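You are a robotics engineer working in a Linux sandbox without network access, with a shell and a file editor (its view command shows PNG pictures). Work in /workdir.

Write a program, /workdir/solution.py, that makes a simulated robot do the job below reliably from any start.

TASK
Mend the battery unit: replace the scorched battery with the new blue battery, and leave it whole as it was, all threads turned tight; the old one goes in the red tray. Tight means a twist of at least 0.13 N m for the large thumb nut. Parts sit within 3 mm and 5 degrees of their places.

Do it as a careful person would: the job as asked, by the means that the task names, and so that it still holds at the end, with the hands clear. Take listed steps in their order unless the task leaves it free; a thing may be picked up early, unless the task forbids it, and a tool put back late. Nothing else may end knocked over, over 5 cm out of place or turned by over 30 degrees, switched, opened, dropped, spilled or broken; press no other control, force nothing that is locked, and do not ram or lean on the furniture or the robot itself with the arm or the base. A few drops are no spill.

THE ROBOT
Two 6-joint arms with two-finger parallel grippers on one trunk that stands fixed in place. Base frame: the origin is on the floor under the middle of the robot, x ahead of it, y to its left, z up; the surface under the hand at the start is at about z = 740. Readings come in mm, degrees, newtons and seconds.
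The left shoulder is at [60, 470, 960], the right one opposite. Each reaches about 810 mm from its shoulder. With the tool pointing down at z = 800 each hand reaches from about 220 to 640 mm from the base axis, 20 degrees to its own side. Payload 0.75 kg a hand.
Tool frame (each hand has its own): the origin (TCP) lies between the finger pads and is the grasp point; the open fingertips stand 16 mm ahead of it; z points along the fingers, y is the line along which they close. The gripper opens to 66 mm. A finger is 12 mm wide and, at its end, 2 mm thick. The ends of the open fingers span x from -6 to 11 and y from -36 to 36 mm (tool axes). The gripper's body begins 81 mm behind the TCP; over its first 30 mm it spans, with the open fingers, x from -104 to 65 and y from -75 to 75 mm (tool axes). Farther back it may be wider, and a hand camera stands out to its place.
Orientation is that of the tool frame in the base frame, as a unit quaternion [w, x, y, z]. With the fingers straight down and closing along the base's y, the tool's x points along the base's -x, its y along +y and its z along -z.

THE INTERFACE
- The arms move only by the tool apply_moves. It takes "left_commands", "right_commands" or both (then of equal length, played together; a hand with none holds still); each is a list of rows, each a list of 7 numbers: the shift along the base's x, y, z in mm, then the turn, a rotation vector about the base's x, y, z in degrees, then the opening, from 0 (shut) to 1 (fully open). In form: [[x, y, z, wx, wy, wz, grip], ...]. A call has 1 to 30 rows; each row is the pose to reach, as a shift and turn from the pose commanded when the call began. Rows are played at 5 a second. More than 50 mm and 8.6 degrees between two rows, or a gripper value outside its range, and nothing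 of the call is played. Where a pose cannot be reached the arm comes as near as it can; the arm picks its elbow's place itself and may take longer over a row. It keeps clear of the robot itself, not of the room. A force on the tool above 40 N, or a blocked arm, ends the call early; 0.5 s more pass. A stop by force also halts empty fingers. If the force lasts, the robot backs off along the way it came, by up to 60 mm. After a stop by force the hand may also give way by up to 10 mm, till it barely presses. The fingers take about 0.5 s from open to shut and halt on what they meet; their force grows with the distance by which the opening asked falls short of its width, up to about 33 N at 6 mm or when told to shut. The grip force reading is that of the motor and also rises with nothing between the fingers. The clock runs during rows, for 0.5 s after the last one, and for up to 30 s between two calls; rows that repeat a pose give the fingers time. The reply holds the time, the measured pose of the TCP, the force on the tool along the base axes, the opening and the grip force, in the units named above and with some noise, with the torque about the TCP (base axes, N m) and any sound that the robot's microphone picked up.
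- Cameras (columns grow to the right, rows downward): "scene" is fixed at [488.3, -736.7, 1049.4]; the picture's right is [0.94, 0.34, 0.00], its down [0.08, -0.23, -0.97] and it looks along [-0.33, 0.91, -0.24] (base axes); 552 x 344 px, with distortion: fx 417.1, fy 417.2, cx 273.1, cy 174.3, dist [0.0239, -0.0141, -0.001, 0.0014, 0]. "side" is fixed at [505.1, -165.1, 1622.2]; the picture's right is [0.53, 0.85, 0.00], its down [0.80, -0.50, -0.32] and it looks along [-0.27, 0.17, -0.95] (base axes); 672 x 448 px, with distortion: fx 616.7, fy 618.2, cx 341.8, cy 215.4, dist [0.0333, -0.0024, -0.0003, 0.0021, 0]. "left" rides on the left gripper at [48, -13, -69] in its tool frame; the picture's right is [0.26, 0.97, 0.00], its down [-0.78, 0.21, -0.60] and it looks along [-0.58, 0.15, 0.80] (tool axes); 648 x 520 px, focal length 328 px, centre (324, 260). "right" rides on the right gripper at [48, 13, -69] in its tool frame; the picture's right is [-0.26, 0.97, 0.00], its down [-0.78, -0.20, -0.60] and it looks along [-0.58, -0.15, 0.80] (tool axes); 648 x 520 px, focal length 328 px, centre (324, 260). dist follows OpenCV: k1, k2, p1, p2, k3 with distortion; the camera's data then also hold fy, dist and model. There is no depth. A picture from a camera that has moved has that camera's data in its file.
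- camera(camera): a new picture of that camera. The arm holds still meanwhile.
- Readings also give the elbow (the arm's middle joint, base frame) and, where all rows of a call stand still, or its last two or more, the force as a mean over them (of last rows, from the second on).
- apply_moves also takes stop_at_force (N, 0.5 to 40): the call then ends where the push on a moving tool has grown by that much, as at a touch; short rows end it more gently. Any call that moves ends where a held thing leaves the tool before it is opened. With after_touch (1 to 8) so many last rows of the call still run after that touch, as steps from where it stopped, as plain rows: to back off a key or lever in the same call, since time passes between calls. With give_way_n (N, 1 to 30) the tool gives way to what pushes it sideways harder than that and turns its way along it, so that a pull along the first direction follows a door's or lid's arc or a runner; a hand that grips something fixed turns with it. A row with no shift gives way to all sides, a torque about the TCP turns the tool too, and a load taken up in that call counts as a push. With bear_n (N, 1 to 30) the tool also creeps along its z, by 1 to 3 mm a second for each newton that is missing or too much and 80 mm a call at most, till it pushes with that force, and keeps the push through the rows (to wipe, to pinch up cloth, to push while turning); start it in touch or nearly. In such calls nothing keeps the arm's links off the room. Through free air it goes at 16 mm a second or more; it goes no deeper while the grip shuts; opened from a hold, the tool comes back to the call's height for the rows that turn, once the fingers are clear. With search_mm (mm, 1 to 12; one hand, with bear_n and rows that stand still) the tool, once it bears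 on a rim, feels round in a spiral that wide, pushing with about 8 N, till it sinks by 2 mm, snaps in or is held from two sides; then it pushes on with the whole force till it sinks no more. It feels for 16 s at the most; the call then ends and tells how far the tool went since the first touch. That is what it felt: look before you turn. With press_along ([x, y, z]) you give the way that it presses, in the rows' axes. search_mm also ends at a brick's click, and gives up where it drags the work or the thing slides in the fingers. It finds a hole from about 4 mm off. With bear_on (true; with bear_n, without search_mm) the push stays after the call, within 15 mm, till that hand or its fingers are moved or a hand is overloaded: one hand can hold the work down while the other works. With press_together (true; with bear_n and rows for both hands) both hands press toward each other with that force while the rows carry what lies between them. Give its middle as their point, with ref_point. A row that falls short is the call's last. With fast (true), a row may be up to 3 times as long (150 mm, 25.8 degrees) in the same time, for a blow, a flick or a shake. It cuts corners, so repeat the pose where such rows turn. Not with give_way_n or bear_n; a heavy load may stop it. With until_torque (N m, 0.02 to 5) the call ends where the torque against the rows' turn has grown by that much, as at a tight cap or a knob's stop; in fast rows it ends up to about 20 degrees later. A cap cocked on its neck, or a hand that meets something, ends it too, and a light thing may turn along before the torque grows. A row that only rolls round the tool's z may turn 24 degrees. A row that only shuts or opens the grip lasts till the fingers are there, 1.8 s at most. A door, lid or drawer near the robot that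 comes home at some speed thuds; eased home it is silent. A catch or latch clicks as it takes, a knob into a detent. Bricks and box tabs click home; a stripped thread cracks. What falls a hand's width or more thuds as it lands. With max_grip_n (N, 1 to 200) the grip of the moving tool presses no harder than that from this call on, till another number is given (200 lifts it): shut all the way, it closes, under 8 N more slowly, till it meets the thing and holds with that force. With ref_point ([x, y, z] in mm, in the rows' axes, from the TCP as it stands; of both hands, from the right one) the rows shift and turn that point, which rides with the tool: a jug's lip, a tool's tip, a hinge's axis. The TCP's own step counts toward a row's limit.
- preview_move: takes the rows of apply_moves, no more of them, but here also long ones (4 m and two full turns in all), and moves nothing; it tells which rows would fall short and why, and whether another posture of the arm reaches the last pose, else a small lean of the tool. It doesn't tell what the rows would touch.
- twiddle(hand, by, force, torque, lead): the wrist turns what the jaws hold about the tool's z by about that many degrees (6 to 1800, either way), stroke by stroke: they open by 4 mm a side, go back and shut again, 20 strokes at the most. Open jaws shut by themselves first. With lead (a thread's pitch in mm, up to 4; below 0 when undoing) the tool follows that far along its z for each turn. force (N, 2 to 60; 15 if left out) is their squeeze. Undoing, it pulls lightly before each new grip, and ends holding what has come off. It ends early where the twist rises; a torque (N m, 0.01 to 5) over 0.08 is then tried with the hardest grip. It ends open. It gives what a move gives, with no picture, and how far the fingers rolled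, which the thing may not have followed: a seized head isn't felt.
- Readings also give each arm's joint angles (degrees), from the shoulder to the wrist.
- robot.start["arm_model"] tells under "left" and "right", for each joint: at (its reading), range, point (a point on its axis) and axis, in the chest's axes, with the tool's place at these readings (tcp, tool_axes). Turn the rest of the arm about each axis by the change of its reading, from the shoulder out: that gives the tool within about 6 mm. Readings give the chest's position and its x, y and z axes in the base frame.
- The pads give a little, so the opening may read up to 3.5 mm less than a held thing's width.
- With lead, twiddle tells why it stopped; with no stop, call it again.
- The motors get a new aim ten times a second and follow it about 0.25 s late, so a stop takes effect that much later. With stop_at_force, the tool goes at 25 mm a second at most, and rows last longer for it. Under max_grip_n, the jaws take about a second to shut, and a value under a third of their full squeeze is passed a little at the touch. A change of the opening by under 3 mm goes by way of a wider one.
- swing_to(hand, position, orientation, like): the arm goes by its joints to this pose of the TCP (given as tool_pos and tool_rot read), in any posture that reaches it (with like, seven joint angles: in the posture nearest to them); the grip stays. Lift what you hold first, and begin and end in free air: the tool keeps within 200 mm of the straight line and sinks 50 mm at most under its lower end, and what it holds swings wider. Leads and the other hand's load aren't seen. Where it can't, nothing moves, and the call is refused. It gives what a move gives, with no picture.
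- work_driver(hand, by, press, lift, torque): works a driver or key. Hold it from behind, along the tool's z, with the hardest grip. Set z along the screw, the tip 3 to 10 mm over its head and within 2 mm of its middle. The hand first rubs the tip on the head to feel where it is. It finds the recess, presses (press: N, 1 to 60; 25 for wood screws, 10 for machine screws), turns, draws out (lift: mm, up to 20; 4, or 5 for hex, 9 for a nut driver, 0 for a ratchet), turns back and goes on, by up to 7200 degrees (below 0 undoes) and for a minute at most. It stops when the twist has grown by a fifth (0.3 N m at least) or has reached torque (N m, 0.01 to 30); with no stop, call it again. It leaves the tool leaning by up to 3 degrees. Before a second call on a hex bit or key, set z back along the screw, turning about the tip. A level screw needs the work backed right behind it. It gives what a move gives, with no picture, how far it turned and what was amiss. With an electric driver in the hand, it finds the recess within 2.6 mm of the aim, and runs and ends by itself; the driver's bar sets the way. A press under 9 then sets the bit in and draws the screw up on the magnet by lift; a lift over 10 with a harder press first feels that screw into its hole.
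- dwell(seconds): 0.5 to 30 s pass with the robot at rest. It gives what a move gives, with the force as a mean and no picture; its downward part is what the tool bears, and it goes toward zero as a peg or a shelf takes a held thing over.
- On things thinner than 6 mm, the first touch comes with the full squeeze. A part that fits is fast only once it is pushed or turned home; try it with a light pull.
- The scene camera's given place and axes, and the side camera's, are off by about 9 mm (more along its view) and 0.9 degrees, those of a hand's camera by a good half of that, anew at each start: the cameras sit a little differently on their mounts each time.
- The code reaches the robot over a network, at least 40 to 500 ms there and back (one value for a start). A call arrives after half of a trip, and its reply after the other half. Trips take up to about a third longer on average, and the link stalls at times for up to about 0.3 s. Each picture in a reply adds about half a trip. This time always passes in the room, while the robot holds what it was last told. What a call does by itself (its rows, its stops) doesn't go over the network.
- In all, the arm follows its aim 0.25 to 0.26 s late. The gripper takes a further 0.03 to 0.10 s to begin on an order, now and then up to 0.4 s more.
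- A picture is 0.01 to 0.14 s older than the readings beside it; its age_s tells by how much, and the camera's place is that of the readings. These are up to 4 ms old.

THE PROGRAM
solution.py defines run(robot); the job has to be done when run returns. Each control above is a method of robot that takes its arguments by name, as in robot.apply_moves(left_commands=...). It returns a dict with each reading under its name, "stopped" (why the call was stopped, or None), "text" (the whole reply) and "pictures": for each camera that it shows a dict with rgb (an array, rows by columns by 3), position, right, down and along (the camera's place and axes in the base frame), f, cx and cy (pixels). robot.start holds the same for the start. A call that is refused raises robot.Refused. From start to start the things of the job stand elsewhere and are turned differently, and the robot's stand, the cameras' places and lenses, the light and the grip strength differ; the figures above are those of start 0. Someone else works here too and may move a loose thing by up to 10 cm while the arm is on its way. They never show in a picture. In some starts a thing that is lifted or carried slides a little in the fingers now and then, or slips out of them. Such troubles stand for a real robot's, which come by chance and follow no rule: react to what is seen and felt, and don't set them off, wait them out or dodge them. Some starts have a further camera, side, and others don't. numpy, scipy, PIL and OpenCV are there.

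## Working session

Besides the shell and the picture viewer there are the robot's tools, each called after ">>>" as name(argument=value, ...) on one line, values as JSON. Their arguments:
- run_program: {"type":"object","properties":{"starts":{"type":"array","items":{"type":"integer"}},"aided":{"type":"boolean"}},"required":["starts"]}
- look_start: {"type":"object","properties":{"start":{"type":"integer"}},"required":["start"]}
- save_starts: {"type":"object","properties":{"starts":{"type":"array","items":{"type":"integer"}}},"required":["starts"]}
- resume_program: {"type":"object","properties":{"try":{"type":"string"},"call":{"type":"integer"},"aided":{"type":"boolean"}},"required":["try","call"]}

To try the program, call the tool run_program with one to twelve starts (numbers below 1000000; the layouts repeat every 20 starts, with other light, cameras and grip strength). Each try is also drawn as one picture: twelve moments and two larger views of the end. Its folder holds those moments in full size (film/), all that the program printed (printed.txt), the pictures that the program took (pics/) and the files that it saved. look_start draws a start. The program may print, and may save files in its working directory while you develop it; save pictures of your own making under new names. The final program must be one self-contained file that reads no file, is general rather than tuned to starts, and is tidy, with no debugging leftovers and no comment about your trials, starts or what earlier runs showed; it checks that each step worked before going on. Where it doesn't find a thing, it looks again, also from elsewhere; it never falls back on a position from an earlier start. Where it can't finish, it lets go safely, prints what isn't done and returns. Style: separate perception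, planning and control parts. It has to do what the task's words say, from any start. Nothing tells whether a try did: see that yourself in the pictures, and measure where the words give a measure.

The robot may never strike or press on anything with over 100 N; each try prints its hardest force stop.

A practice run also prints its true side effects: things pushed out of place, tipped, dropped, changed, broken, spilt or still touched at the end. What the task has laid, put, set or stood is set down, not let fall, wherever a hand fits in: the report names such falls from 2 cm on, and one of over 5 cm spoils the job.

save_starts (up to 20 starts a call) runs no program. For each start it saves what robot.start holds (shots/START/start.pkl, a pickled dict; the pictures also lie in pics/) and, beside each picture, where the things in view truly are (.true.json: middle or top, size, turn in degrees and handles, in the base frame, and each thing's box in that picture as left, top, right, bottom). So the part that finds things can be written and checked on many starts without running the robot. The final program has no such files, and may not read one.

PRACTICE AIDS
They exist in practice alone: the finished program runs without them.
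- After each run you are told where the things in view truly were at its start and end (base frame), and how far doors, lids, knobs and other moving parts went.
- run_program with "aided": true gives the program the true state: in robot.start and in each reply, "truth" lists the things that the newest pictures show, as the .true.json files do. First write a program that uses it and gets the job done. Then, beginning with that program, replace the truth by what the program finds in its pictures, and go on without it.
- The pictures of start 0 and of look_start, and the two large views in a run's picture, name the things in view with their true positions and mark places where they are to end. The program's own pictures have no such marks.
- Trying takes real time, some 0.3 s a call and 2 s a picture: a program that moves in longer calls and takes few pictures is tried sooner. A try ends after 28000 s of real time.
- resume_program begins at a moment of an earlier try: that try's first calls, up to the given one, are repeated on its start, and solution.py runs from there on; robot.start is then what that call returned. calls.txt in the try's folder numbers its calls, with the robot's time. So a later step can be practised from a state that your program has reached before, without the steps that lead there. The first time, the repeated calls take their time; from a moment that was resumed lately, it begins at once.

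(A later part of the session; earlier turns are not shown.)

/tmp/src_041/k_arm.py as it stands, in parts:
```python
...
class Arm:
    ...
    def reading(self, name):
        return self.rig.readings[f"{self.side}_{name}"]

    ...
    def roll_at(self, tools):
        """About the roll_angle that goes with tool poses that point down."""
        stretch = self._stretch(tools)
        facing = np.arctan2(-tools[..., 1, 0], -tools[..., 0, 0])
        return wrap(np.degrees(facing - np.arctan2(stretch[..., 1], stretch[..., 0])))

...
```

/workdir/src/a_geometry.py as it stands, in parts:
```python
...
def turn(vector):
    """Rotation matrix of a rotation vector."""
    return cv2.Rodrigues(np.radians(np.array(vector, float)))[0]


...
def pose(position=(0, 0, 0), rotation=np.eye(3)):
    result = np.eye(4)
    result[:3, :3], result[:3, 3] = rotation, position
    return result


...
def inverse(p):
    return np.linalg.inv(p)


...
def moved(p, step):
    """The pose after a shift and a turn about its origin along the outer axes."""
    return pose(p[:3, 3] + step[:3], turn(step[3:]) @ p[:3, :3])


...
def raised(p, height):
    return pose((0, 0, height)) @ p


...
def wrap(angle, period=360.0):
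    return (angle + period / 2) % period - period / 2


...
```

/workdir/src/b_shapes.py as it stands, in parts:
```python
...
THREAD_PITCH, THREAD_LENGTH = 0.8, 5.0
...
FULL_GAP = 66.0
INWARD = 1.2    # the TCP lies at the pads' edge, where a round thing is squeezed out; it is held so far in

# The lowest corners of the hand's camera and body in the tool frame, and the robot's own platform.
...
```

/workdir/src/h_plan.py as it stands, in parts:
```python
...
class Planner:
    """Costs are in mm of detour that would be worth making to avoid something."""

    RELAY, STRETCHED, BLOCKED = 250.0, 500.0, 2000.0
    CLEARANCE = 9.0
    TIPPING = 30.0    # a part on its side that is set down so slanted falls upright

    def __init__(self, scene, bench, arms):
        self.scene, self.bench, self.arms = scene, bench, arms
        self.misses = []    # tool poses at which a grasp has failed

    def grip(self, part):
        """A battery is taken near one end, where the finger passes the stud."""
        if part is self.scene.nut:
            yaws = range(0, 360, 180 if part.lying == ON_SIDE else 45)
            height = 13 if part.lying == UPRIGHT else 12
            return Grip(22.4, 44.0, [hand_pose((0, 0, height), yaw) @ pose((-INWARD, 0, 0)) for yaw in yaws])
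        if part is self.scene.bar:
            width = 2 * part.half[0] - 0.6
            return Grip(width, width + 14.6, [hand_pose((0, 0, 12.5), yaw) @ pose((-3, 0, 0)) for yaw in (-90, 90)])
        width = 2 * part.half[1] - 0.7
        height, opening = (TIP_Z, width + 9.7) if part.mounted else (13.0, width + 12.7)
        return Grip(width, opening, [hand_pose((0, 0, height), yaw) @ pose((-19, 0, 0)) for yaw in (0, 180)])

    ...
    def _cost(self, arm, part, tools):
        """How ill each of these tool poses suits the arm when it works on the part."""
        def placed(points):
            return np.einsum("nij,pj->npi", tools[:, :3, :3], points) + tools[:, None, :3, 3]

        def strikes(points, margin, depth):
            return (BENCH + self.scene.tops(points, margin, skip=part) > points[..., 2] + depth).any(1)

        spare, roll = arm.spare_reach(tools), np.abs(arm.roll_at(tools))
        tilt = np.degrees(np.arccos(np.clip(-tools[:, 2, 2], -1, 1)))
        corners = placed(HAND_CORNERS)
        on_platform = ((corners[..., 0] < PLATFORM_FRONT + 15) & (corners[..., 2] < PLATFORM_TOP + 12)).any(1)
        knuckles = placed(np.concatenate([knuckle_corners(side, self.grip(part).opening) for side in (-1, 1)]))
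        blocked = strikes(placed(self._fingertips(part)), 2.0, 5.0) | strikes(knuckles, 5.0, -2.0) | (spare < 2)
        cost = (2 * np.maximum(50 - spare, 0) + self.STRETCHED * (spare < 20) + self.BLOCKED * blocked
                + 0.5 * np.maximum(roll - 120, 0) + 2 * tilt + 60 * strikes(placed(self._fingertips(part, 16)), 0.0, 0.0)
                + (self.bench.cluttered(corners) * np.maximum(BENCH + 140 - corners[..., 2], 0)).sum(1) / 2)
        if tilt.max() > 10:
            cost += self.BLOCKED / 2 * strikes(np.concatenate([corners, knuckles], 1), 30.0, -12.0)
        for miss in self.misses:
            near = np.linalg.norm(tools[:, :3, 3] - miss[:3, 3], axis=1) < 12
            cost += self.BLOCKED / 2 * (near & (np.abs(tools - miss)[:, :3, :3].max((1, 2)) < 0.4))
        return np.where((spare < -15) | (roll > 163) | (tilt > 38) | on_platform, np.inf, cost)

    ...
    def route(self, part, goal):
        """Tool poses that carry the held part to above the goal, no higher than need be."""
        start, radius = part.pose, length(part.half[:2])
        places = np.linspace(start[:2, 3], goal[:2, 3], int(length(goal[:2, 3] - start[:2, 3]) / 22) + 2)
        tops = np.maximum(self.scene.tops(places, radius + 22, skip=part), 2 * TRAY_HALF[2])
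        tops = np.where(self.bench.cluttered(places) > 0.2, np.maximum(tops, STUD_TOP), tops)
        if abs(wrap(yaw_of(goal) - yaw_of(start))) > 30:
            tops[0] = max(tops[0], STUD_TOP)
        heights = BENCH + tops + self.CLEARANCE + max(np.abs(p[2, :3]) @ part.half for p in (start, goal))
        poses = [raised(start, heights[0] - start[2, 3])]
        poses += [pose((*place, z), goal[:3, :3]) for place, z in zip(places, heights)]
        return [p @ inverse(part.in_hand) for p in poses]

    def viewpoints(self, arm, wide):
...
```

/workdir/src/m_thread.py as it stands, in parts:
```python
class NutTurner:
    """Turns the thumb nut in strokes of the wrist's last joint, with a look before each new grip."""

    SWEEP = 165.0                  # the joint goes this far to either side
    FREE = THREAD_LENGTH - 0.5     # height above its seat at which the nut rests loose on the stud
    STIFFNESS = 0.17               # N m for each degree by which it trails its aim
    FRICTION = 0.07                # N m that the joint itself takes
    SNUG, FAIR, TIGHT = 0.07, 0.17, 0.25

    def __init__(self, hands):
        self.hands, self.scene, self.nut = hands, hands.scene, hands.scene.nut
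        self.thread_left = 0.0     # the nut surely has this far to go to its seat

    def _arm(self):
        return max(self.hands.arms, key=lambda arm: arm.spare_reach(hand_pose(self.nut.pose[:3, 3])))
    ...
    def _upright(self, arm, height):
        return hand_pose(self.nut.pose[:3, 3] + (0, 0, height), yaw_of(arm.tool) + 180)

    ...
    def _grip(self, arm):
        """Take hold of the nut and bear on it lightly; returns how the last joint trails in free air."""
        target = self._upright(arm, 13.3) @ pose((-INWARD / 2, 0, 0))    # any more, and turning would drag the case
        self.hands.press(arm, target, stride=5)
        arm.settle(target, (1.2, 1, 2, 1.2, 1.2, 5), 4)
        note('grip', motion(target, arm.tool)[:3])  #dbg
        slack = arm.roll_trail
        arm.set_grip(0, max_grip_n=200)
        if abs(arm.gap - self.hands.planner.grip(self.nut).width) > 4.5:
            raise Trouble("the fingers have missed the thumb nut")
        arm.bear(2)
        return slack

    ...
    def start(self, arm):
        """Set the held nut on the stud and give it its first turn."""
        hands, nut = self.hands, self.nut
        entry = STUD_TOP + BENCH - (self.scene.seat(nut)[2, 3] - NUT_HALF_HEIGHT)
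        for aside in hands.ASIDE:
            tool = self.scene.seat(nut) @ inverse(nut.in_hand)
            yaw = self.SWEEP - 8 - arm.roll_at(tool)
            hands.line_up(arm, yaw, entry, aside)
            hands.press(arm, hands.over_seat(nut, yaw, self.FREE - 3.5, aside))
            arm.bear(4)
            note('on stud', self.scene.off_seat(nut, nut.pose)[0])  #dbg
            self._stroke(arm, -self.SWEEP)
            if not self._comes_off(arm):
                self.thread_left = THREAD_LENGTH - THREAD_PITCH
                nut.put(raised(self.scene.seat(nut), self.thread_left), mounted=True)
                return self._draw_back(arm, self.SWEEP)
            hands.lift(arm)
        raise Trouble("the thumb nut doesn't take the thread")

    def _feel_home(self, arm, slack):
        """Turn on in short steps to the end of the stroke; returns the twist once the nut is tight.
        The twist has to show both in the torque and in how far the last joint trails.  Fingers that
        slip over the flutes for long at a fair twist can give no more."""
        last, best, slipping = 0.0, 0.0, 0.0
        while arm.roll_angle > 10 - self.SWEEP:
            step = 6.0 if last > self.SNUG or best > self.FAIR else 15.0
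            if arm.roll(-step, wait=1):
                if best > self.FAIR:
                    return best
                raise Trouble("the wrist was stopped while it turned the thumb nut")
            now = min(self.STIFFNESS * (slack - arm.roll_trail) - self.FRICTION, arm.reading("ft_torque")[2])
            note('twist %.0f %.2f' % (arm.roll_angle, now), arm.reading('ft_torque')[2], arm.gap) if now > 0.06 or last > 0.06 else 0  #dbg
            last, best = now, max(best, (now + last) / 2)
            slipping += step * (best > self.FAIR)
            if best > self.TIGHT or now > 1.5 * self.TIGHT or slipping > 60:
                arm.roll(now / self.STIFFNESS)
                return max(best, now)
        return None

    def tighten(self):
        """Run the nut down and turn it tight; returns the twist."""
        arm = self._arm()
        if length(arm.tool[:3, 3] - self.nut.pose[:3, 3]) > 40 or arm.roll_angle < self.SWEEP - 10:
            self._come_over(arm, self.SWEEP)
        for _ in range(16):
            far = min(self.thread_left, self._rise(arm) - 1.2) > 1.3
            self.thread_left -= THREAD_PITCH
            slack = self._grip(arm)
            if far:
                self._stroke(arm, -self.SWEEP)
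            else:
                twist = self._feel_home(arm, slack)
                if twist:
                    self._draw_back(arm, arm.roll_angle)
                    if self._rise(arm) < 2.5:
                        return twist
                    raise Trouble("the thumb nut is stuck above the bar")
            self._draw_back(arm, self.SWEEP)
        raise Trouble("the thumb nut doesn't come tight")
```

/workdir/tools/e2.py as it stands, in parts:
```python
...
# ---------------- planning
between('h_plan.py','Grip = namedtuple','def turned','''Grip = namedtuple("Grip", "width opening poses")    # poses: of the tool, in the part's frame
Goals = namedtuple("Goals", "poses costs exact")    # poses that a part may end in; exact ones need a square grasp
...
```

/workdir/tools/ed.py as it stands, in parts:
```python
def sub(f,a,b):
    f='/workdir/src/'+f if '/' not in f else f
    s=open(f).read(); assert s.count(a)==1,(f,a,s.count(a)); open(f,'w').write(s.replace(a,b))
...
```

```bash
cd /workdir/tools; python3 - <<'E'
from ed import *
sub('b_shapes.py','''INWARD = 1.2    # the TCP lies at the pads' edge, where a round thing is squeezed out; it is held so far in\n''','')
sub('h_plan.py','''        """A battery is taken near one end, where the finger passes the stud."""''','''        """A battery is taken near one end, where the finger passes the stud.  The nut is taken a little
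        farther in than the TCP, which lies near the pads' edge."""''')
sub('h_plan.py','@ pose((-INWARD, 0, 0)) for','@ pose((-1.6, 0, 0)) for')
sub('m_thread.py','''self._upright(arm, 13.3) @ pose((-INWARD / 2, 0, 0))    # any more, and turning would drag the case\n''','self._upright(arm, 13.3) @ pose((-self.INWARD, 0, 0))\n')
sub('m_thread.py','''    STIFFNESS = 0.17  ''','''    INWARD = 0.6                   # from the pads' edge; a nut held farther off the joint's axis drags the case
    STIFFNESS = 0.17  ''')
sub('m_thread.py','''N m for each degree by which it trails''','''N m for each degree by which the joint trails''')
sub('m_thread.py','''        self.thread_left = 0.0     # the nut surely has this far to go to its seat
''','''        self.thread_left = 0.0     # the nut surely has this far to go to its seat
        self.snug = False          # it has been felt to reach its seat
''')
sub('m_thread.py','''        slip over the flutes for long at a fair twist can give no more."""
        last, best, slipping = 0.0, 0.0, 0.0
''','''        slip over the flutes for long at a fair twist can give no more.  The nut creeps in the fingers
        during a stroke, so it gets a fresh grip for the last turn."""
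        last, best, slipping = 0.0, 0.0, 0.0
''')
sub('m_thread.py','step = 6.0 if last > self.SNUG or best > self.FAIR else 15.0','step = 6.0 if last > self.SNUG or self.snug else 15.0')
sub('m_thread.py','''            now = min(self.STIFFNESS * (slack - arm.roll_trail) - self.FRICTION, arm.reading("ft_torque")[2])
''','''            torque = arm.reading("ft_torque")[2]
            now = min(self.STIFFNESS * (slack - arm.roll_trail) - self.FRICTION, torque)
''')
sub('m_thread.py','''                return max(best, now)
        return None''','''                return max(best, now)
            if torque > self.FAIR and not self.snug:
                self.snug = True
                if arm.roll_angle < self.SWEEP - 90:
                    break
        return None''')
sub('m_thread.py','''                self.thread_left = THREAD_LENGTH - THREAD_PITCH
''','''                self.thread_left, self.snug = THREAD_LENGTH - THREAD_PITCH, False
''')
sub('m_thread.py','for _ in range(16):','for _ in range(18):')
sub('h_plan.py','''        poses = [raised(start, heights[0] - start[2, 3])]
        poses += [pose((*place, z), goal[:3, :3]) for place, z in zip(places, heights)]
        return [p @ inverse(part.in_hand) for p in poses]
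''','''        grasp = inverse(part.in_hand)
        poses = np.array([pose((*place, z), goal[:3, :3]) for place, z in zip(places, heights)])
        rolls = part.holder.roll_at(poses @ grasp)
        rolls = rolls[-1] + wrap(rolls - rolls[-1])
        excesses = rolls - np.clip(rolls, -self.MOST_ROLL, self.MOST_ROLL)
        poses = [raised(start, heights[0] - start[2, 3])] + [moved(p, np.r_[np.zeros(5), -excess])
                                                             for p, excess in zip(poses, excesses)]
        return [p @ grasp for p in poses]
''')
sub('h_plan.py','''        """Tool poses that carry the held part to above the goal, no higher than need be."""''','''        """Tool poses that carry the held part to above the goal, no higher than need be.  The part is
        turned at the start, as far as the wrist allows there."""''')
sub('h_plan.py','(roll > 163)','(roll > self.MOST_ROLL)')
sub('h_plan.py','''    CLEARANCE = 9.0
''','''    CLEARANCE = 9.0
    MOST_ROLL = 163.0
''')
E
cd ..; python3 tools/build.py; sed -n '/def _feel_home/,/return None/p' src/m_thread.py
```

```text
    def _feel_home(self, arm, slack):
        """Turn on in short steps to the end of the stroke; returns the twist once the nut is tight.
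        The twist has to show both in the torque and in how far the last joint trails.  Fingers that
        slip over the flutes for long at a fair twist can give no more.  The nut creeps in the fingers
        during a stroke, so it gets a fresh grip for the last turn."""
        last, best, slipping = 0.0, 0.0, 0.0
        while arm.roll_angle > 10 - self.SWEEP:
            step = 6.0 if last > self.SNUG or self.snug else 15.0
            if arm.roll(-step, wait=1):
                if best > self.FAIR:
                    return best
                raise Trouble("the wrist was stopped while it turned the thumb nut")
            torque = arm.reading("ft_torque")[2]
            now = min(self.STIFFNESS * (slack - arm.roll_trail) - self.FRICTION, torque)
            note('twist %.0f %.2f' % (arm.roll_angle, now), arm.reading('ft_torque')[2], arm.gap) if now > 0.06 or last > 0.06 else 0  #dbg
            last, best = now, max(best, (now + last) / 2)
            slipping += step * (best > self.FAIR)
            if best > self.TIGHT or now > 1.5 * self.TIGHT or slipping > 60:
                arm.roll(now / self.STIFFNESS)
                return max(best, now)
            if torque > self.FAIR and not self.snug:
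                self.snug = True
                if arm.roll_angle < self.SWEEP - 90:
                    break
        return None
```

```bash
cd /workdir && wc -l src/*.py solution.py && ls tools tests && cat tools/build.py
```

```text
   115 src/a_geometry.py
    41 src/b_shapes.py
   227 src/c_view.py
   145 src/d_fit.py
   204 src/e_models.py
   481 src/f_scene.py
   244 src/h_plan.py
   274 src/k_arm.py
   426 src/l_skills.py
   166 src/m_thread.py
   140 src/n_job.py
  2508 solution.py
  4971 total
tests:
common.py
debug.py
drop.py
drop_t.py
res.py
s1.py
s2.py
s3.py
survey.py
t1.py
t2.py
t3.py
t4.py
t5.py
t6.py
t7.py
t8.py
t9.py

tools:
__pycache__
afterstop.py
at.py
build.py
calls.py
crop.py
dev.py
drift.py
drift2.py
drop.sh
ds.py
e2.py
ed.py
fingers0.py
fingers1.py
geo1.py
geo2.py
kin.py
last.sh
lead.py
mont.py
mover.py
ne.py
nh.py
nsweep.py
nt.py
nutset.py
nv.py
ortho.py
ov.py
pk.py
rec.py
refilter.py
res.sh
sh.sh
slips.py
sysid.py
sysid2.py
sysid3.py
sysid4.py
t1.py
t2.py
t3.py
torq.py
tr.py
truecmd.py
truth.py
"""build.py [test file]: solution.py = src + debug helpers (+ test);  build.py final: src alone, without #dbg"""
import sys,glob,re
s=''.join(open(f).read() for f in sorted(glob.glob('/workdir/src/*.py')))
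if sys.argv[1:]==['final']:
    s=''.join(l for l in s.splitlines(True) if '#dbg' not in l)
else:
    s+='\n\n'+open('/workdir/tests/debug.py').read()
    if sys.argv[1:]: s+='\n\n'+open(sys.argv[1]).read()
    s+='''

_run=run
def run(robot):
    import sys; sys.path.insert(0,'/workdir/tools')
    from rec import Rec
    np.set_printoptions(precision=2,suppress=True,linewidth=200)
    r=Rec(robot)
    try: _run(r)
    finally: r.save(); open('notes.txt','w').write('\\n'.join(NOTES)+'\\n')
'''
open('/workdir/solution.py','w').write(s)
```

```bash
cd /workdir && cat src/n_job.py
```

```text
# ======================================================================================
# The job
# ======================================================================================

class Job:
    """The steps.  Which is next follows from where the parts are, so the job is taken up again after a mishap."""

    MOST_STEPS, MOST_REPEATS = 45, 8

    def __init__(self, robot):
        rig = Rig(robot)
        self.troubles = (Trouble, robot.Refused)
        self.arms = [Arm(rig, side) for side in ("left", "right")]
        self.scene = Scene(self.arms)
        bench = BenchMap(self.scene)
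        self.planner = Planner(self.scene, bench, self.arms)
        self.hands = Hands(rig, self.arms, self.scene, bench, self.planner)
        self.turner = NutTurner(self.hands)
        self.tight = False

    def steps_left(self):
        scene = self.scene
        nut, bar, old, new = scene.nut, scene.bar, scene.old, scene.new
        clamped = new.mounted and bar.mounted
        steps = [("take off the thumb nut", self.take_off_nut, not clamped and (nut.mounted or nut.perched)),
                 ("take off the clamp bar", lambda: self.set_aside(bar), not new.mounted and (bar.mounted or bar.perched)),
                 ("lay the scorched battery in the tray", self.discard_old, not scene.in_tray(old)),
                 ("put in the new battery", lambda: self.mount(new), not new.mounted),
                 ("put on the clamp bar", lambda: self.mount(bar), not clamped),
                 ("put on the thumb nut", self.put_on_nut, not (clamped and nut.mounted)),
                 ("turn the thumb nut tight", self.tighten, not self.tight)]
        return [(name, step) for name, step, due in steps if due]

    def fetch(self, part, goals):
        """Get the part into a hand that reaches one of the goals.  On the way it may have to be slid free,
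        turned upright or handed on by the bench."""
        for _ in range(6):
            if self.planner.hemmed_in(part):
                self.hands.drag(part)
                continue
            move, relayed = self.planner.next_move(part, goals)
            if move.arm is None:
                break
            note('fetch', part.name, part.lying, move.arm.side, relayed, round(move.cost), 'roll', move.arm.roll_at(part.pose @ move.grasp).round(), 'tilt', tilt_of(part.pose @ move.grasp))  #dbg
            if not part.holder:
                self.hands.pick(move.arm, part, move.grasp)
            if not relayed:
                return move
            if goals.exact and part.lying == UPSIDE_DOWN:
                self.hands.turn_over(move.arm)
            self.hands.park(part.holder, goals)
        raise Trouble(f"no hand can bring the {part.name} to its place")

    def set_aside(self, part):
        if part.perched and self.planner.hemmed_in(part):
            self.hands.drag(part)
        if part.mounted or part.perched:
            move = self.planner.choose(part, self.planner.parking(part, self.planner.seat(part)))
            if move.arm is None:
                raise Trouble(f"no hand can set the {part.name} aside")
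            self.hands.pick(move.arm, part, move.grasp)
        if part.holder:
            self.hands.park(part.holder, self.planner.seat(part))

    def take_off_nut(self):
        if self.scene.nut.mounted:
            self.turner.unscrew()
        self.set_aside(self.scene.nut)

    def discard_old(self):
        self.hands.lay_in_tray(self.fetch(self.scene.old, self.planner.tray()).arm)

    def mount(self, part):
        move = self.fetch(part, self.planner.seat(part))
        self.hands.fit_in(move.arm, move.goal)

    def put_on_nut(self):
        self.turner.start(self.fetch(self.scene.nut, self.planner.seat(self.scene.nut)).arm)

    def tighten(self):
        print(f"The thumb nut is tight at about {self.turner.tighten():.2f} N m.")
        self.tight = True

    def free_hands(self):
        """Set down what is held, and let go of whatever else is between the fingers."""
        for arm in self.arms:
            part = self.scene.held(arm)
            if part:
                self.hands.lift(arm)
                self.hands.park(arm, self.planner.tray() if part is self.scene.old else self.planner.seat(part))
            elif arm.grip == 0:
                self.hands.open(arm, max(arm.gap + 12, 42))

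    def find_parts(self):
        hands = self.hands
        for part in self.scene.parts:
            if hands.surveyed and not part.known and part.pose is not None:
                hands.seek(part)
        if not (hands.surveyed and all(part.known for part in self.scene.parts)):
            hands.survey()

    def work(self):
        """Do step after step, till none is left or the same trouble keeps coming back."""
        troubles = Counter()
        for _ in range(self.MOST_STEPS):
            name = "take stock"
            try:
                self.free_hands()
                self.find_parts()
                if not self.steps_left():
                    return
                name, step = self.steps_left()[0]
                note('==', name, 'call', len(self.hands.rig.robot.log) - 1, 't', self.hands.rig.readings['time_s']); snapshot(self)  #dbg
                step()
            except self.troubles as trouble:
                print(f"Trying to {name}: {trouble}.")
                note('call', len(self.hands.rig.robot.log) - 1); snapshot(self)  #dbg
                troubles[str(trouble)] += 1
                if troubles[str(trouble)] >= self.MOST_REPEATS:
                    return

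    def finish(self):
        for _ in range(3):
            try:
                self.free_hands()
                for arm in self.arms:
                    self.hands.rest(arm)
                break
            except self.troubles as trouble:
                print(f"Trying to draw the hands back: {trouble}.")
        left = [name for name, _ in self.steps_left()]
        print("Not done: " + "; ".join(left) + "." if left else "The battery unit is mended.")


def run(robot):
    job = Job(robot)
    job.work()
    job.finish()
```

```bash
cd /workdir && cat src/l_skills.py
```

```text
# ======================================================================================
# Control: looking, picking up, setting down and fitting in
# ======================================================================================

class Trouble(Exception):
    """A step did not work out."""


class Hands:
    """What the two hands can do.  One works at a time while the other rests out of its way."""

    SAFE_HEIGHT = BENCH + 135
    # Where to try when a part catches: along the tool's x and y, and a twist.  The camera tells x least well.
    ASIDE = ((0, 0, 0), (1.5, 0, 0.7), (-1.5, 0, -0.7), (0, 1.2, -0.4), (0, -1.2, 0.4))

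    def __init__(self, rig, arms, scene, bench, planner):
        self.rig, self.arms, self.scene, self.bench, self.planner = rig, arms, scene, bench, planner
        self.resting, self.calibrated = set(), set()
        self.surveyed = False
        self.touched = False    # the case may have been pushed since the last picture

    # ---- moving

    def check_hold(self, arm):
        part = self.scene.held(arm)
        if part and arm.gap < 0.6 * self.planner.grip(part).width:
            part.lose()
            raise Trouble(f"the {part.name} has slipped out of the fingers")

    def press(self, arm, *targets, stride=2.0, wait=3, touching=True):
        """A slow move that may end in touch; returns why it was stopped, or None."""
        self.touched |= touching and outside(self.scene.case.pose, targets[-1][:3, 3], CASE_HALF) < 40
        stopped = arm.travel(*targets, stride=stride, wait=wait, touching=touching)
        if stopped:
            note('stopped', stopped[:150], arm.gap)  #dbg
            arm.set_grip(arm.grip)
        self.check_hold(arm)
        return stopped

    def move(self, arm, *targets, stride=25.0, wait=3):
        """A move through free air."""
        if self.press(arm, *targets, stride=stride, wait=wait, touching=False):
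            raise Trouble(f"the {arm.side} arm was stopped on its way")

    def _rise(self, arm):
        """The poses by which the hand gets straight up to the safe height."""
        tool = arm.tool
        if tool[2, 3] > self.SAFE_HEIGHT - 10:
            return []
        clear = raised(tool, max(BENCH + 85 - tool[2, 3], 0))
        return [clear, arm.within_reach(raised(tool, self.SAFE_HEIGHT - tool[2, 3]))]

    def rest(self, arm):
        if arm not in self.resting:
            place = self.planner.resting_place(arm)
            if self._rise(arm):
                self.move(arm, *self._rise(arm), place, wait=0)
            arm.swing(place[:3, 3])
            self.resting.add(arm)

    def use(self, arm):
        for other in self.arms:
            if other is not arm:
                self.rest(other)
        self.resting.discard(arm)

    def approach(self, arm, target):
        """Bring the empty hand over the top of everything to a pose above the work."""
        self.use(arm)
        over = arm.within_reach(raised(target, max(self.SAFE_HEIGHT - target[2, 3], 0)))
        self.move(arm, *self._rise(arm), over, arm.within_reach(target, 5))

    def open(self, arm, gap):
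        arm.set_grip(gap / FULL_GAP)

    # ---- looking

    def picture(self, arm):
        if self.touched:
            self.scene.registration.loosen_case(1.5, 1.0)
            self.touched = False
        self.scene.registration.follow(arm)
        return Sight(View(self.rig.call("camera", camera=arm.side)["pictures"][arm.side]), arm)

    def look(self, arm, part):
        """A picture in which the part is found; whatever the hand holds is followed as well."""
        scene, sight = self.scene, self.picture(arm)
        note('look', arm.side, part.name, 'call', len(self.rig.robot.log) - 1)  #dbg
        self.check_hold(arm)
        if scene.held(arm):
            scene.track_held(sight)
        if part is not scene.case:
            scene.track(sight, scene.case)
        if not part.holder and not scene.find(sight, part):
            if part is scene.case:
                self.surveyed = False
            else:
                part.lose()
            raise Trouble(f"the {part.name} isn't where it was")
        return sight

    def _calibrate(self, arm, sights):
        mount, fit = max((calibrate_mount(sight.view, arm.mount, arm.gap) for sight in sights),
                         key=lambda result: result[1].support)
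        note('mount', arm.side, round(fit.support, 2), offset(arm.mount, mount))  #dbg
        if fit.support > 0.5:
            arm.mount = mount
            self.calibrated.add(arm)

    def survey(self):
        """Look over the bench from high up, find every part that isn't known, and map the free places."""
        scene, sights, self.surveyed = self.scene, [], False
        for wide in (False, True):
            for arm in self.arms:
                self.rest(arm)
                self.use(arm)
                self.open(arm, FULL_GAP)
                own = []
                for viewpoint in self.planner.viewpoints(arm, wide):
                    self.move(arm, viewpoint, stride=35)
                    own.append(self.picture(arm))
                if arm not in self.calibrated:
                    self._calibrate(arm, own)
                self.surveyed |= any([scene.find(sight, scene.case) for sight in own])
                sights += own
            if self.surveyed:
                self.bench.draw(sights)
                if all([part.known or self._find_in(sights, part) for part in scene.parts]):
                    return self.bench.mark_clutter()
        missing = [part for part in scene.parts if not part.known] or [scene.case]
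        raise Trouble(f"the {missing[0].name} is nowhere to be seen")

    def inspect(self, part, expected):
        """Look closely at where a part is expected; tells whether it lies about there."""
        arm, tool = self.planner.close_view(part, expected[:3, 3])
        arm.grip = 1.0
        self.approach(arm, tool)
        sight = self.picture(arm)
        note('inspect', arm.side, part.name, expected[:3, 3], 'call', len(self.rig.robot.log) - 1)  #dbg
        self.scene.watch_case(sight)
        return self.scene.identify(sight, part, expected)

    def _find_in(self, sights, part):
        """Find a part with the help of pictures from afar.  One that may have fallen is looked at closely."""
        if part.pose is None or part is self.scene.tray:
            return self.scene.locate(sights, part)
        guesses = []
        for _, guess in self.scene.hints(sights, part, fallen=True):
            if all(length(guess[:2, 3] - other[:2, 3]) > 25 for other in guesses):
                guesses.append(guess)
        if part is self.scene.nut and length(self.scene.off_seat(part, part.pose)[0][:2]) < 15:
            guesses.insert(1, self.scene.seat(part))
        return any(self.inspect(part, guess) for guess in guesses[:4])

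    def seek(self, part):
        """Look for a part around the place where it was last.  The nut is too small to be seen
        from afar, so it is sought to either side of that place as well."""
        last = part.pose
        for aside in (0, -200, 200) if part is self.scene.nut else (0,):
            part.rest = pose((0, aside, 0)) @ last
            arm = max(self.arms, key=lambda arm: arm.spare_reach(hand_pose(part.pose[:3, 3])))
            arm.grip, sights = 1.0, []
            for tool in self.planner.lookouts(arm, part.pose[:3, 3]):
                self.approach(arm, tool)
                sights.append(self.picture(arm))
                note('lookout', arm.side, part.name, 'call', len(self.rig.robot.log) - 1)  #dbg
                self.scene.watch_case(sights[-1])
            if self._find_in(sights, part):
                return
        part.rest = last

    # ---- picking up and setting down

    def close_on(self, arm, part, grasp):
        """Go the last way down, and shut the fingers on the part."""
        target = part.pose @ grasp
        self.press(arm, target, stride=5)
        arm.settle(target, (1, 1, 1.5, 1.2, 1.2, 3 if part is self.scene.nut else 1), 4)
        note('at', part.name, motion(target, arm.tool))  #dbg
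        if part is self.scene.old and part.mounted:    # only its upper half stands out of the pocket
            arm.bear(3)
        arm.set_grip(0, max_grip_n=200)
        if abs(arm.gap - self.planner.grip(part).width) > 4.5:
            self.planner.misses.append(target)
            if not part.mounted:
                part.lose()
            raise Trouble(f"the fingers have missed the {part.name}")

    def pick(self, arm, part, grasp):
        scene, planned, lying = self.scene, part.pose, part.lying
        arm.grip = self.planner.grip(part).opening / FULL_GAP
        self.approach(arm, raised(planned @ grasp, 55))
        for height in (20, None):
            self.look(arm, scene.case if part.mounted else part)
            change = offset(planned, part.pose)
            if length(change[:2]) > 25 or abs(change[5]) > 15 or part.lying != lying:
                raise Trouble(f"the {part.name} has been moved")
            if height:
                self.move(arm, arm.within_reach(raised(part.pose @ grasp, height), 5), stride=12)
        self.close_on(arm, part, grasp)
        part.attach(arm)
        self.lift(arm)

    def lift(self, arm):
        """Draw the held part straight up, clear of what it sat in, and see how it is held."""
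        scene, start = self.scene, arm.tool
        part = scene.held(arm)
        self.press(arm, raised(start, 15), stride=3)
        on_stud = part in (scene.nut, scene.bar) and length(scene.off_seat(part, part.pose)[0][:2]) < NUT_RADIUS
        if on_stud and scene.case_rise(self.picture(arm)) > 4:
            self.press(arm, raised(start, -2), stride=3)
            part.put(raised(scene.seat(part), THREAD_LENGTH * (part is scene.nut)), mounted=True)
            scene.nut.put(raised(scene.seat(scene.nut), THREAD_LENGTH), mounted=True)
            self.let_go(arm)
            raise Trouble(f"the unit comes up with the {part.name}")
        self.move(arm, self.planner.route(part, part.pose)[0], stride=6)
        self.look(arm, part)
        note('in hand', part.in_hand[:3, 3], part.in_hand[:2, 2] * 57.3, arm.gap)  #dbg

    def carry_to(self, arm, goal):
        self.move(arm, *self.planner.route(self.scene.held(arm), goal))

    def let_go(self, arm):
        arm.bear(-0.5)
        self.open(arm, arm.gap + 12)
        self.move(arm, arm.tool @ pose((0, 0, -35)), stride=8)

    def lower(self, arm, goal):
        """Lower the held part until it, or a fingertip, meets the ground; tells whether it got that far."""
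        part = self.scene.held(arm)
        target = goal @ inverse(part.in_hand)
        tips = carry(target, [(x, 0, TIP_Z) for x in TIP_X])[:, 2].min()
        target = raised(target, max(goal[2, 3] - np.abs(goal[2, :3]) @ part.half - tips, 0))
        self.move(arm, raised(target, 10), stride=8)
        self.press(arm, raised(target, -4), stride=3)
        note('down', part.name, part.pose[2, 3] - goal[2, 3], arm.tool[2, 3] - target[2, 3])  #dbg
        return arm.tool[2, 3] - target[2, 3] < 7

    def release(self, arm, goal):
        """Let go of the lowered part, and see where it has come to lie."""
        part = self.scene.held(arm)
        settled = tilt_of(goal) < 5 and part.pose[2, 3] - goal[2, 3] < 7
        part.put(level_pose(*part.pose[:2, 3], goal[2, 3], yaw_of(part.pose)))
        self.let_go(arm)
        if settled:
            self.look(arm, part)
        else:
            part.lose()
            if not self.inspect(part, part.pose):
                raise Trouble(f"the {part.name} has rolled away")

    def park(self, arm, onward):
        """Set the held part down on a free place of the bench.  Where the hand is held up on the way
        down, try elsewhere; if that happens again, it is the part that hangs lower than thought."""
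        part, held_up = self.scene.held(arm), False
        for _ in range(5):
            move = self.planner.choose(part, self.planner.parking(part, onward))
            if move.goal is None:
                break
            note('park', part.name, move.goal[:3, 3] - self.scene.case.pose[:3, 3], yaw_of(move.goal), move.cost)  #dbg
            self.carry_to(arm, move.goal)
            self.bench.recheck(self.look(arm, part))
            if self.planner.room(part, move.goal[None])[0] > 4:
                if self.lower(arm, move.goal) or held_up:
                    return self.release(arm, move.goal)
                held_up = True
                self.bench.strike_out(move.goal[:3, 3])
                self.lift(arm)
        raise Trouble(f"there is no free place for the {part.name}")

    def lay_in_tray(self, arm):
        part = self.scene.held(arm)
        for _ in range(4):
            move = self.planner.choose(part, self.planner.tray())
            if move.goal is None:
                break
            self.carry_to(arm, move.goal)
            before = self.scene.tray.pose
            self.look(arm, self.scene.tray)
            change = self.scene.tray.pose[:3, 3] - before[:3, 3]
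            if length(change) < 15:
                if self.lower(arm, pose(change) @ move.goal):
                    return self.release(arm, pose(change) @ move.goal)
                break
        raise Trouble(f"the {part.name} doesn't get down into the tray")

    # ---- putting right what has fallen

    def drag(self, part):
        """Press on the part's top with the shut fingertips, and slide it to where there is more room."""
        arm, tool, shift = self.planner.drag(part)
        note('drag', part.name, shift)  #dbg
        arm.grip = 0.02
        self.approach(arm, raised(tool, 30))
        self.press(arm, raised(tool, -2), stride=3)
        self.press(arm, pose(shift) @ raised(arm.tool, -5), stride=4)
        self.move(arm, raised(arm.tool, 40), stride=8)
        part.lose()
        if not self.inspect(part, pose(shift) @ part.pose):
            raise Trouble(f"the {part.name} has slid away")

    def _take_over(self, giver, taker, grasp):
        """With the hands facing each other, close in on the giver's part by sight and take it."""
        part, scene = self.scene.held(giver), self.scene
        seen, leeway = part.pose, scene.FOUND
        for back in (55, 30, 16):
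            self.move(taker, seen @ part.body @ grasp @ pose((0, 0, -back)), stride=10)
            self.check_hold(giver)
            sight = self.picture(taker)
            fit = scene.fit(sight, part, seen, leeway)
            note('take over', back, 'call', len(self.rig.robot.log) - 1, fit is not None and offset(seen, fit))  #dbg
            if fit is None:
                raise Trouble(f"the {part.name} isn't seen in the other hand")
            seen, leeway = fit, scene.HELD
        target = seen @ part.body @ grasp
        self.move(taker, target, stride=3)
        taker.settle(target, (1, 1, 1, 2, 2, 2), 5)
        note('taker at', offset(target, taker.tool))  #dbg
        taker.set_grip(0, max_grip_n=200)
        if abs(taker.gap - self.planner.grip(part).width) > 4.5:
            self.open(taker, FULL_GAP)
            raise Trouble(f"the other hand has missed the {part.name}")
        self.open(giver, giver.gap + 14)
        part.put(seen @ part.body)
        part.lying = UPRIGHT
        part.attach(taker)

    def turn_over(self, giver):
        """Turn the held part over by passing it to the other hand."""
        part, taker = self.scene.held(giver), next(arm for arm in self.arms if arm is not giver)
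        meeting, grasp = self.planner.meeting(giver, taker, part)
        apart = pose((0, 0, -110))
        stations = {giver: meeting @ apart, taker: meeting @ part.in_hand @ part.body @ grasp @ apart}
        self.move(giver, *self._rise(giver), hand_pose(stations[giver][:3, 3]), wait=0)
        self.resting.clear()
        try:
            self.open(taker, self.planner.grip(part).opening + 6)
            self.move(giver, stations[giver])
            self.move(taker, stations[taker])
            self.move(giver, meeting, stride=15)
            self._take_over(giver, taker, grasp)
        finally:
            for arm in sorted(self.arms, key=lambda arm: arm is part.holder):
                away = hand_pose(stations[arm][:3, 3]) if arm is part.holder else self.planner.resting_place(arm)
                arm.travel(stations[arm], stride=10, wait=0)
                arm.travel(away)
        self.use(taker)
        self.look(taker, part)

    # ---- fitting in

    def over_seat(self, part, yaw, height, aside=(0, 0, 0)):
        """The tool's pose with which the held part stands so high over its seat."""
        x, y, twist = aside
        return self.scene.seat(part) @ level_pose(0, 0, height, yaw + twist) @ inverse(part.in_hand) @ pose((x, y, 0))

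    def _height(self, part):
        return self.scene.off_seat(part, part.pose)[0][2]

    def _hover(self, arm, yaw, height, aside=(0, 0, 0)):
        spin = 5.0 if self.scene.held(arm) is self.scene.nut else 0.35
        arm.settle(self.over_seat(self.scene.held(arm), yaw, height, aside), (0.4, 0.4, 2.5, 0.8, 0.8, spin), 4)
        self.check_hold(arm)

    def line_up(self, arm, yaw, entry, aside=(0, 0, 0)):
        """Hold the part just above the height at which it would first touch, and right over its seat."""
        part, scene = self.scene.held(arm), self.scene
        self.carry_to(arm, scene.seat(part) @ level_pose(0, 0, 0, yaw))
        before = scene.case.pose
        self.look(arm, scene.case)
        if length(scene.case.pose[:2, 3] - before[:2, 3]) > 15:
            raise Trouble("the unit has been moved")
        if not part.sits_well:
            raise Trouble(f"the {part.name} hangs askew in the fingers")
        self.move(arm, self.over_seat(part, yaw, entry + 6), stride=5)
        for _ in range(3):
            self._hover(arm, yaw, entry + 5)
            self.look(arm, scene.case)
            miss = motion(arm.tool, self.over_seat(part, yaw, entry + 5))
            note('line up', miss)  #dbg
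            if length(miss[:2]) < 1.5 and (abs(miss[5]) < 1 or part is scene.nut):
                break
        self._hover(arm, yaw, entry + 4, aside)

    def _pass(self, arm, yaw, entry):
        """Lower the part past a rim at this height; where it catches, lift it and try a little aside.
        Tells whether it passed."""
        part = self.scene.held(arm)
        for aside in self.ASIDE:
            if any(aside):
                self.press(arm, self.over_seat(part, yaw, entry + 4, aside))
                self._hover(arm, yaw, entry + 3, aside)
            self.press(arm, self.over_seat(part, yaw, entry - 6, aside))
            note('pass', entry, aside, self.scene.off_seat(part, part.pose))  #dbg
            if self._height(part) < entry - 2.5:
                return True
        return False

    def fit_in(self, arm, goal):
        """Put the held battery into its pocket, or the bar onto the stud and the pins."""
        part, scene = self.scene.held(arm), self.scene
        yaw = 180.0 * round(yaw_of(inverse(scene.seat(part)) @ goal) / 180)
        foot = scene.seat(part)[2, 3] - part.half[2] - BENCH
        entries = [top - foot for top in ((STUD_TOP, PIN_TOP) if part is scene.bar else (DECK,))]
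        for _ in range(3):
            self.line_up(arm, yaw, entries[0])
            if all(self._pass(arm, yaw, entry) for entry in entries):
                tips_below = TIP_Z - part.in_hand[2, 3]
                home = 0.0 if part is scene.bar else max(tips_below, 0.0)    # the fingertips meet the deck first
                self.press(arm, self.over_seat(part, yaw, home - 4), stride=3)
                note('home', home, scene.off_seat(part, part.pose))  #dbg
                part.put(scene.seat(part), mounted=True)
                self.let_go(arm)
                return self.confirm_seated(arm, part)
            self.press(arm, raised(arm.tool, entries[0] + 8 - self._height(part)), stride=3)
        raise Trouble(f"the {part.name} doesn't go into its place")

    def confirm_seated(self, arm, part):
        scene = self.scene
        seen = scene.fit(self.look(arm, scene.case), part, part.pose, scene.HELD)
        note('seated', seen is not None and scene.off_seat(part, seen))  #dbg
        if seen is None or not scene.seated(part, seen):
            part.lose()
            raise Trouble(f"the {part.name} isn't seated")
```

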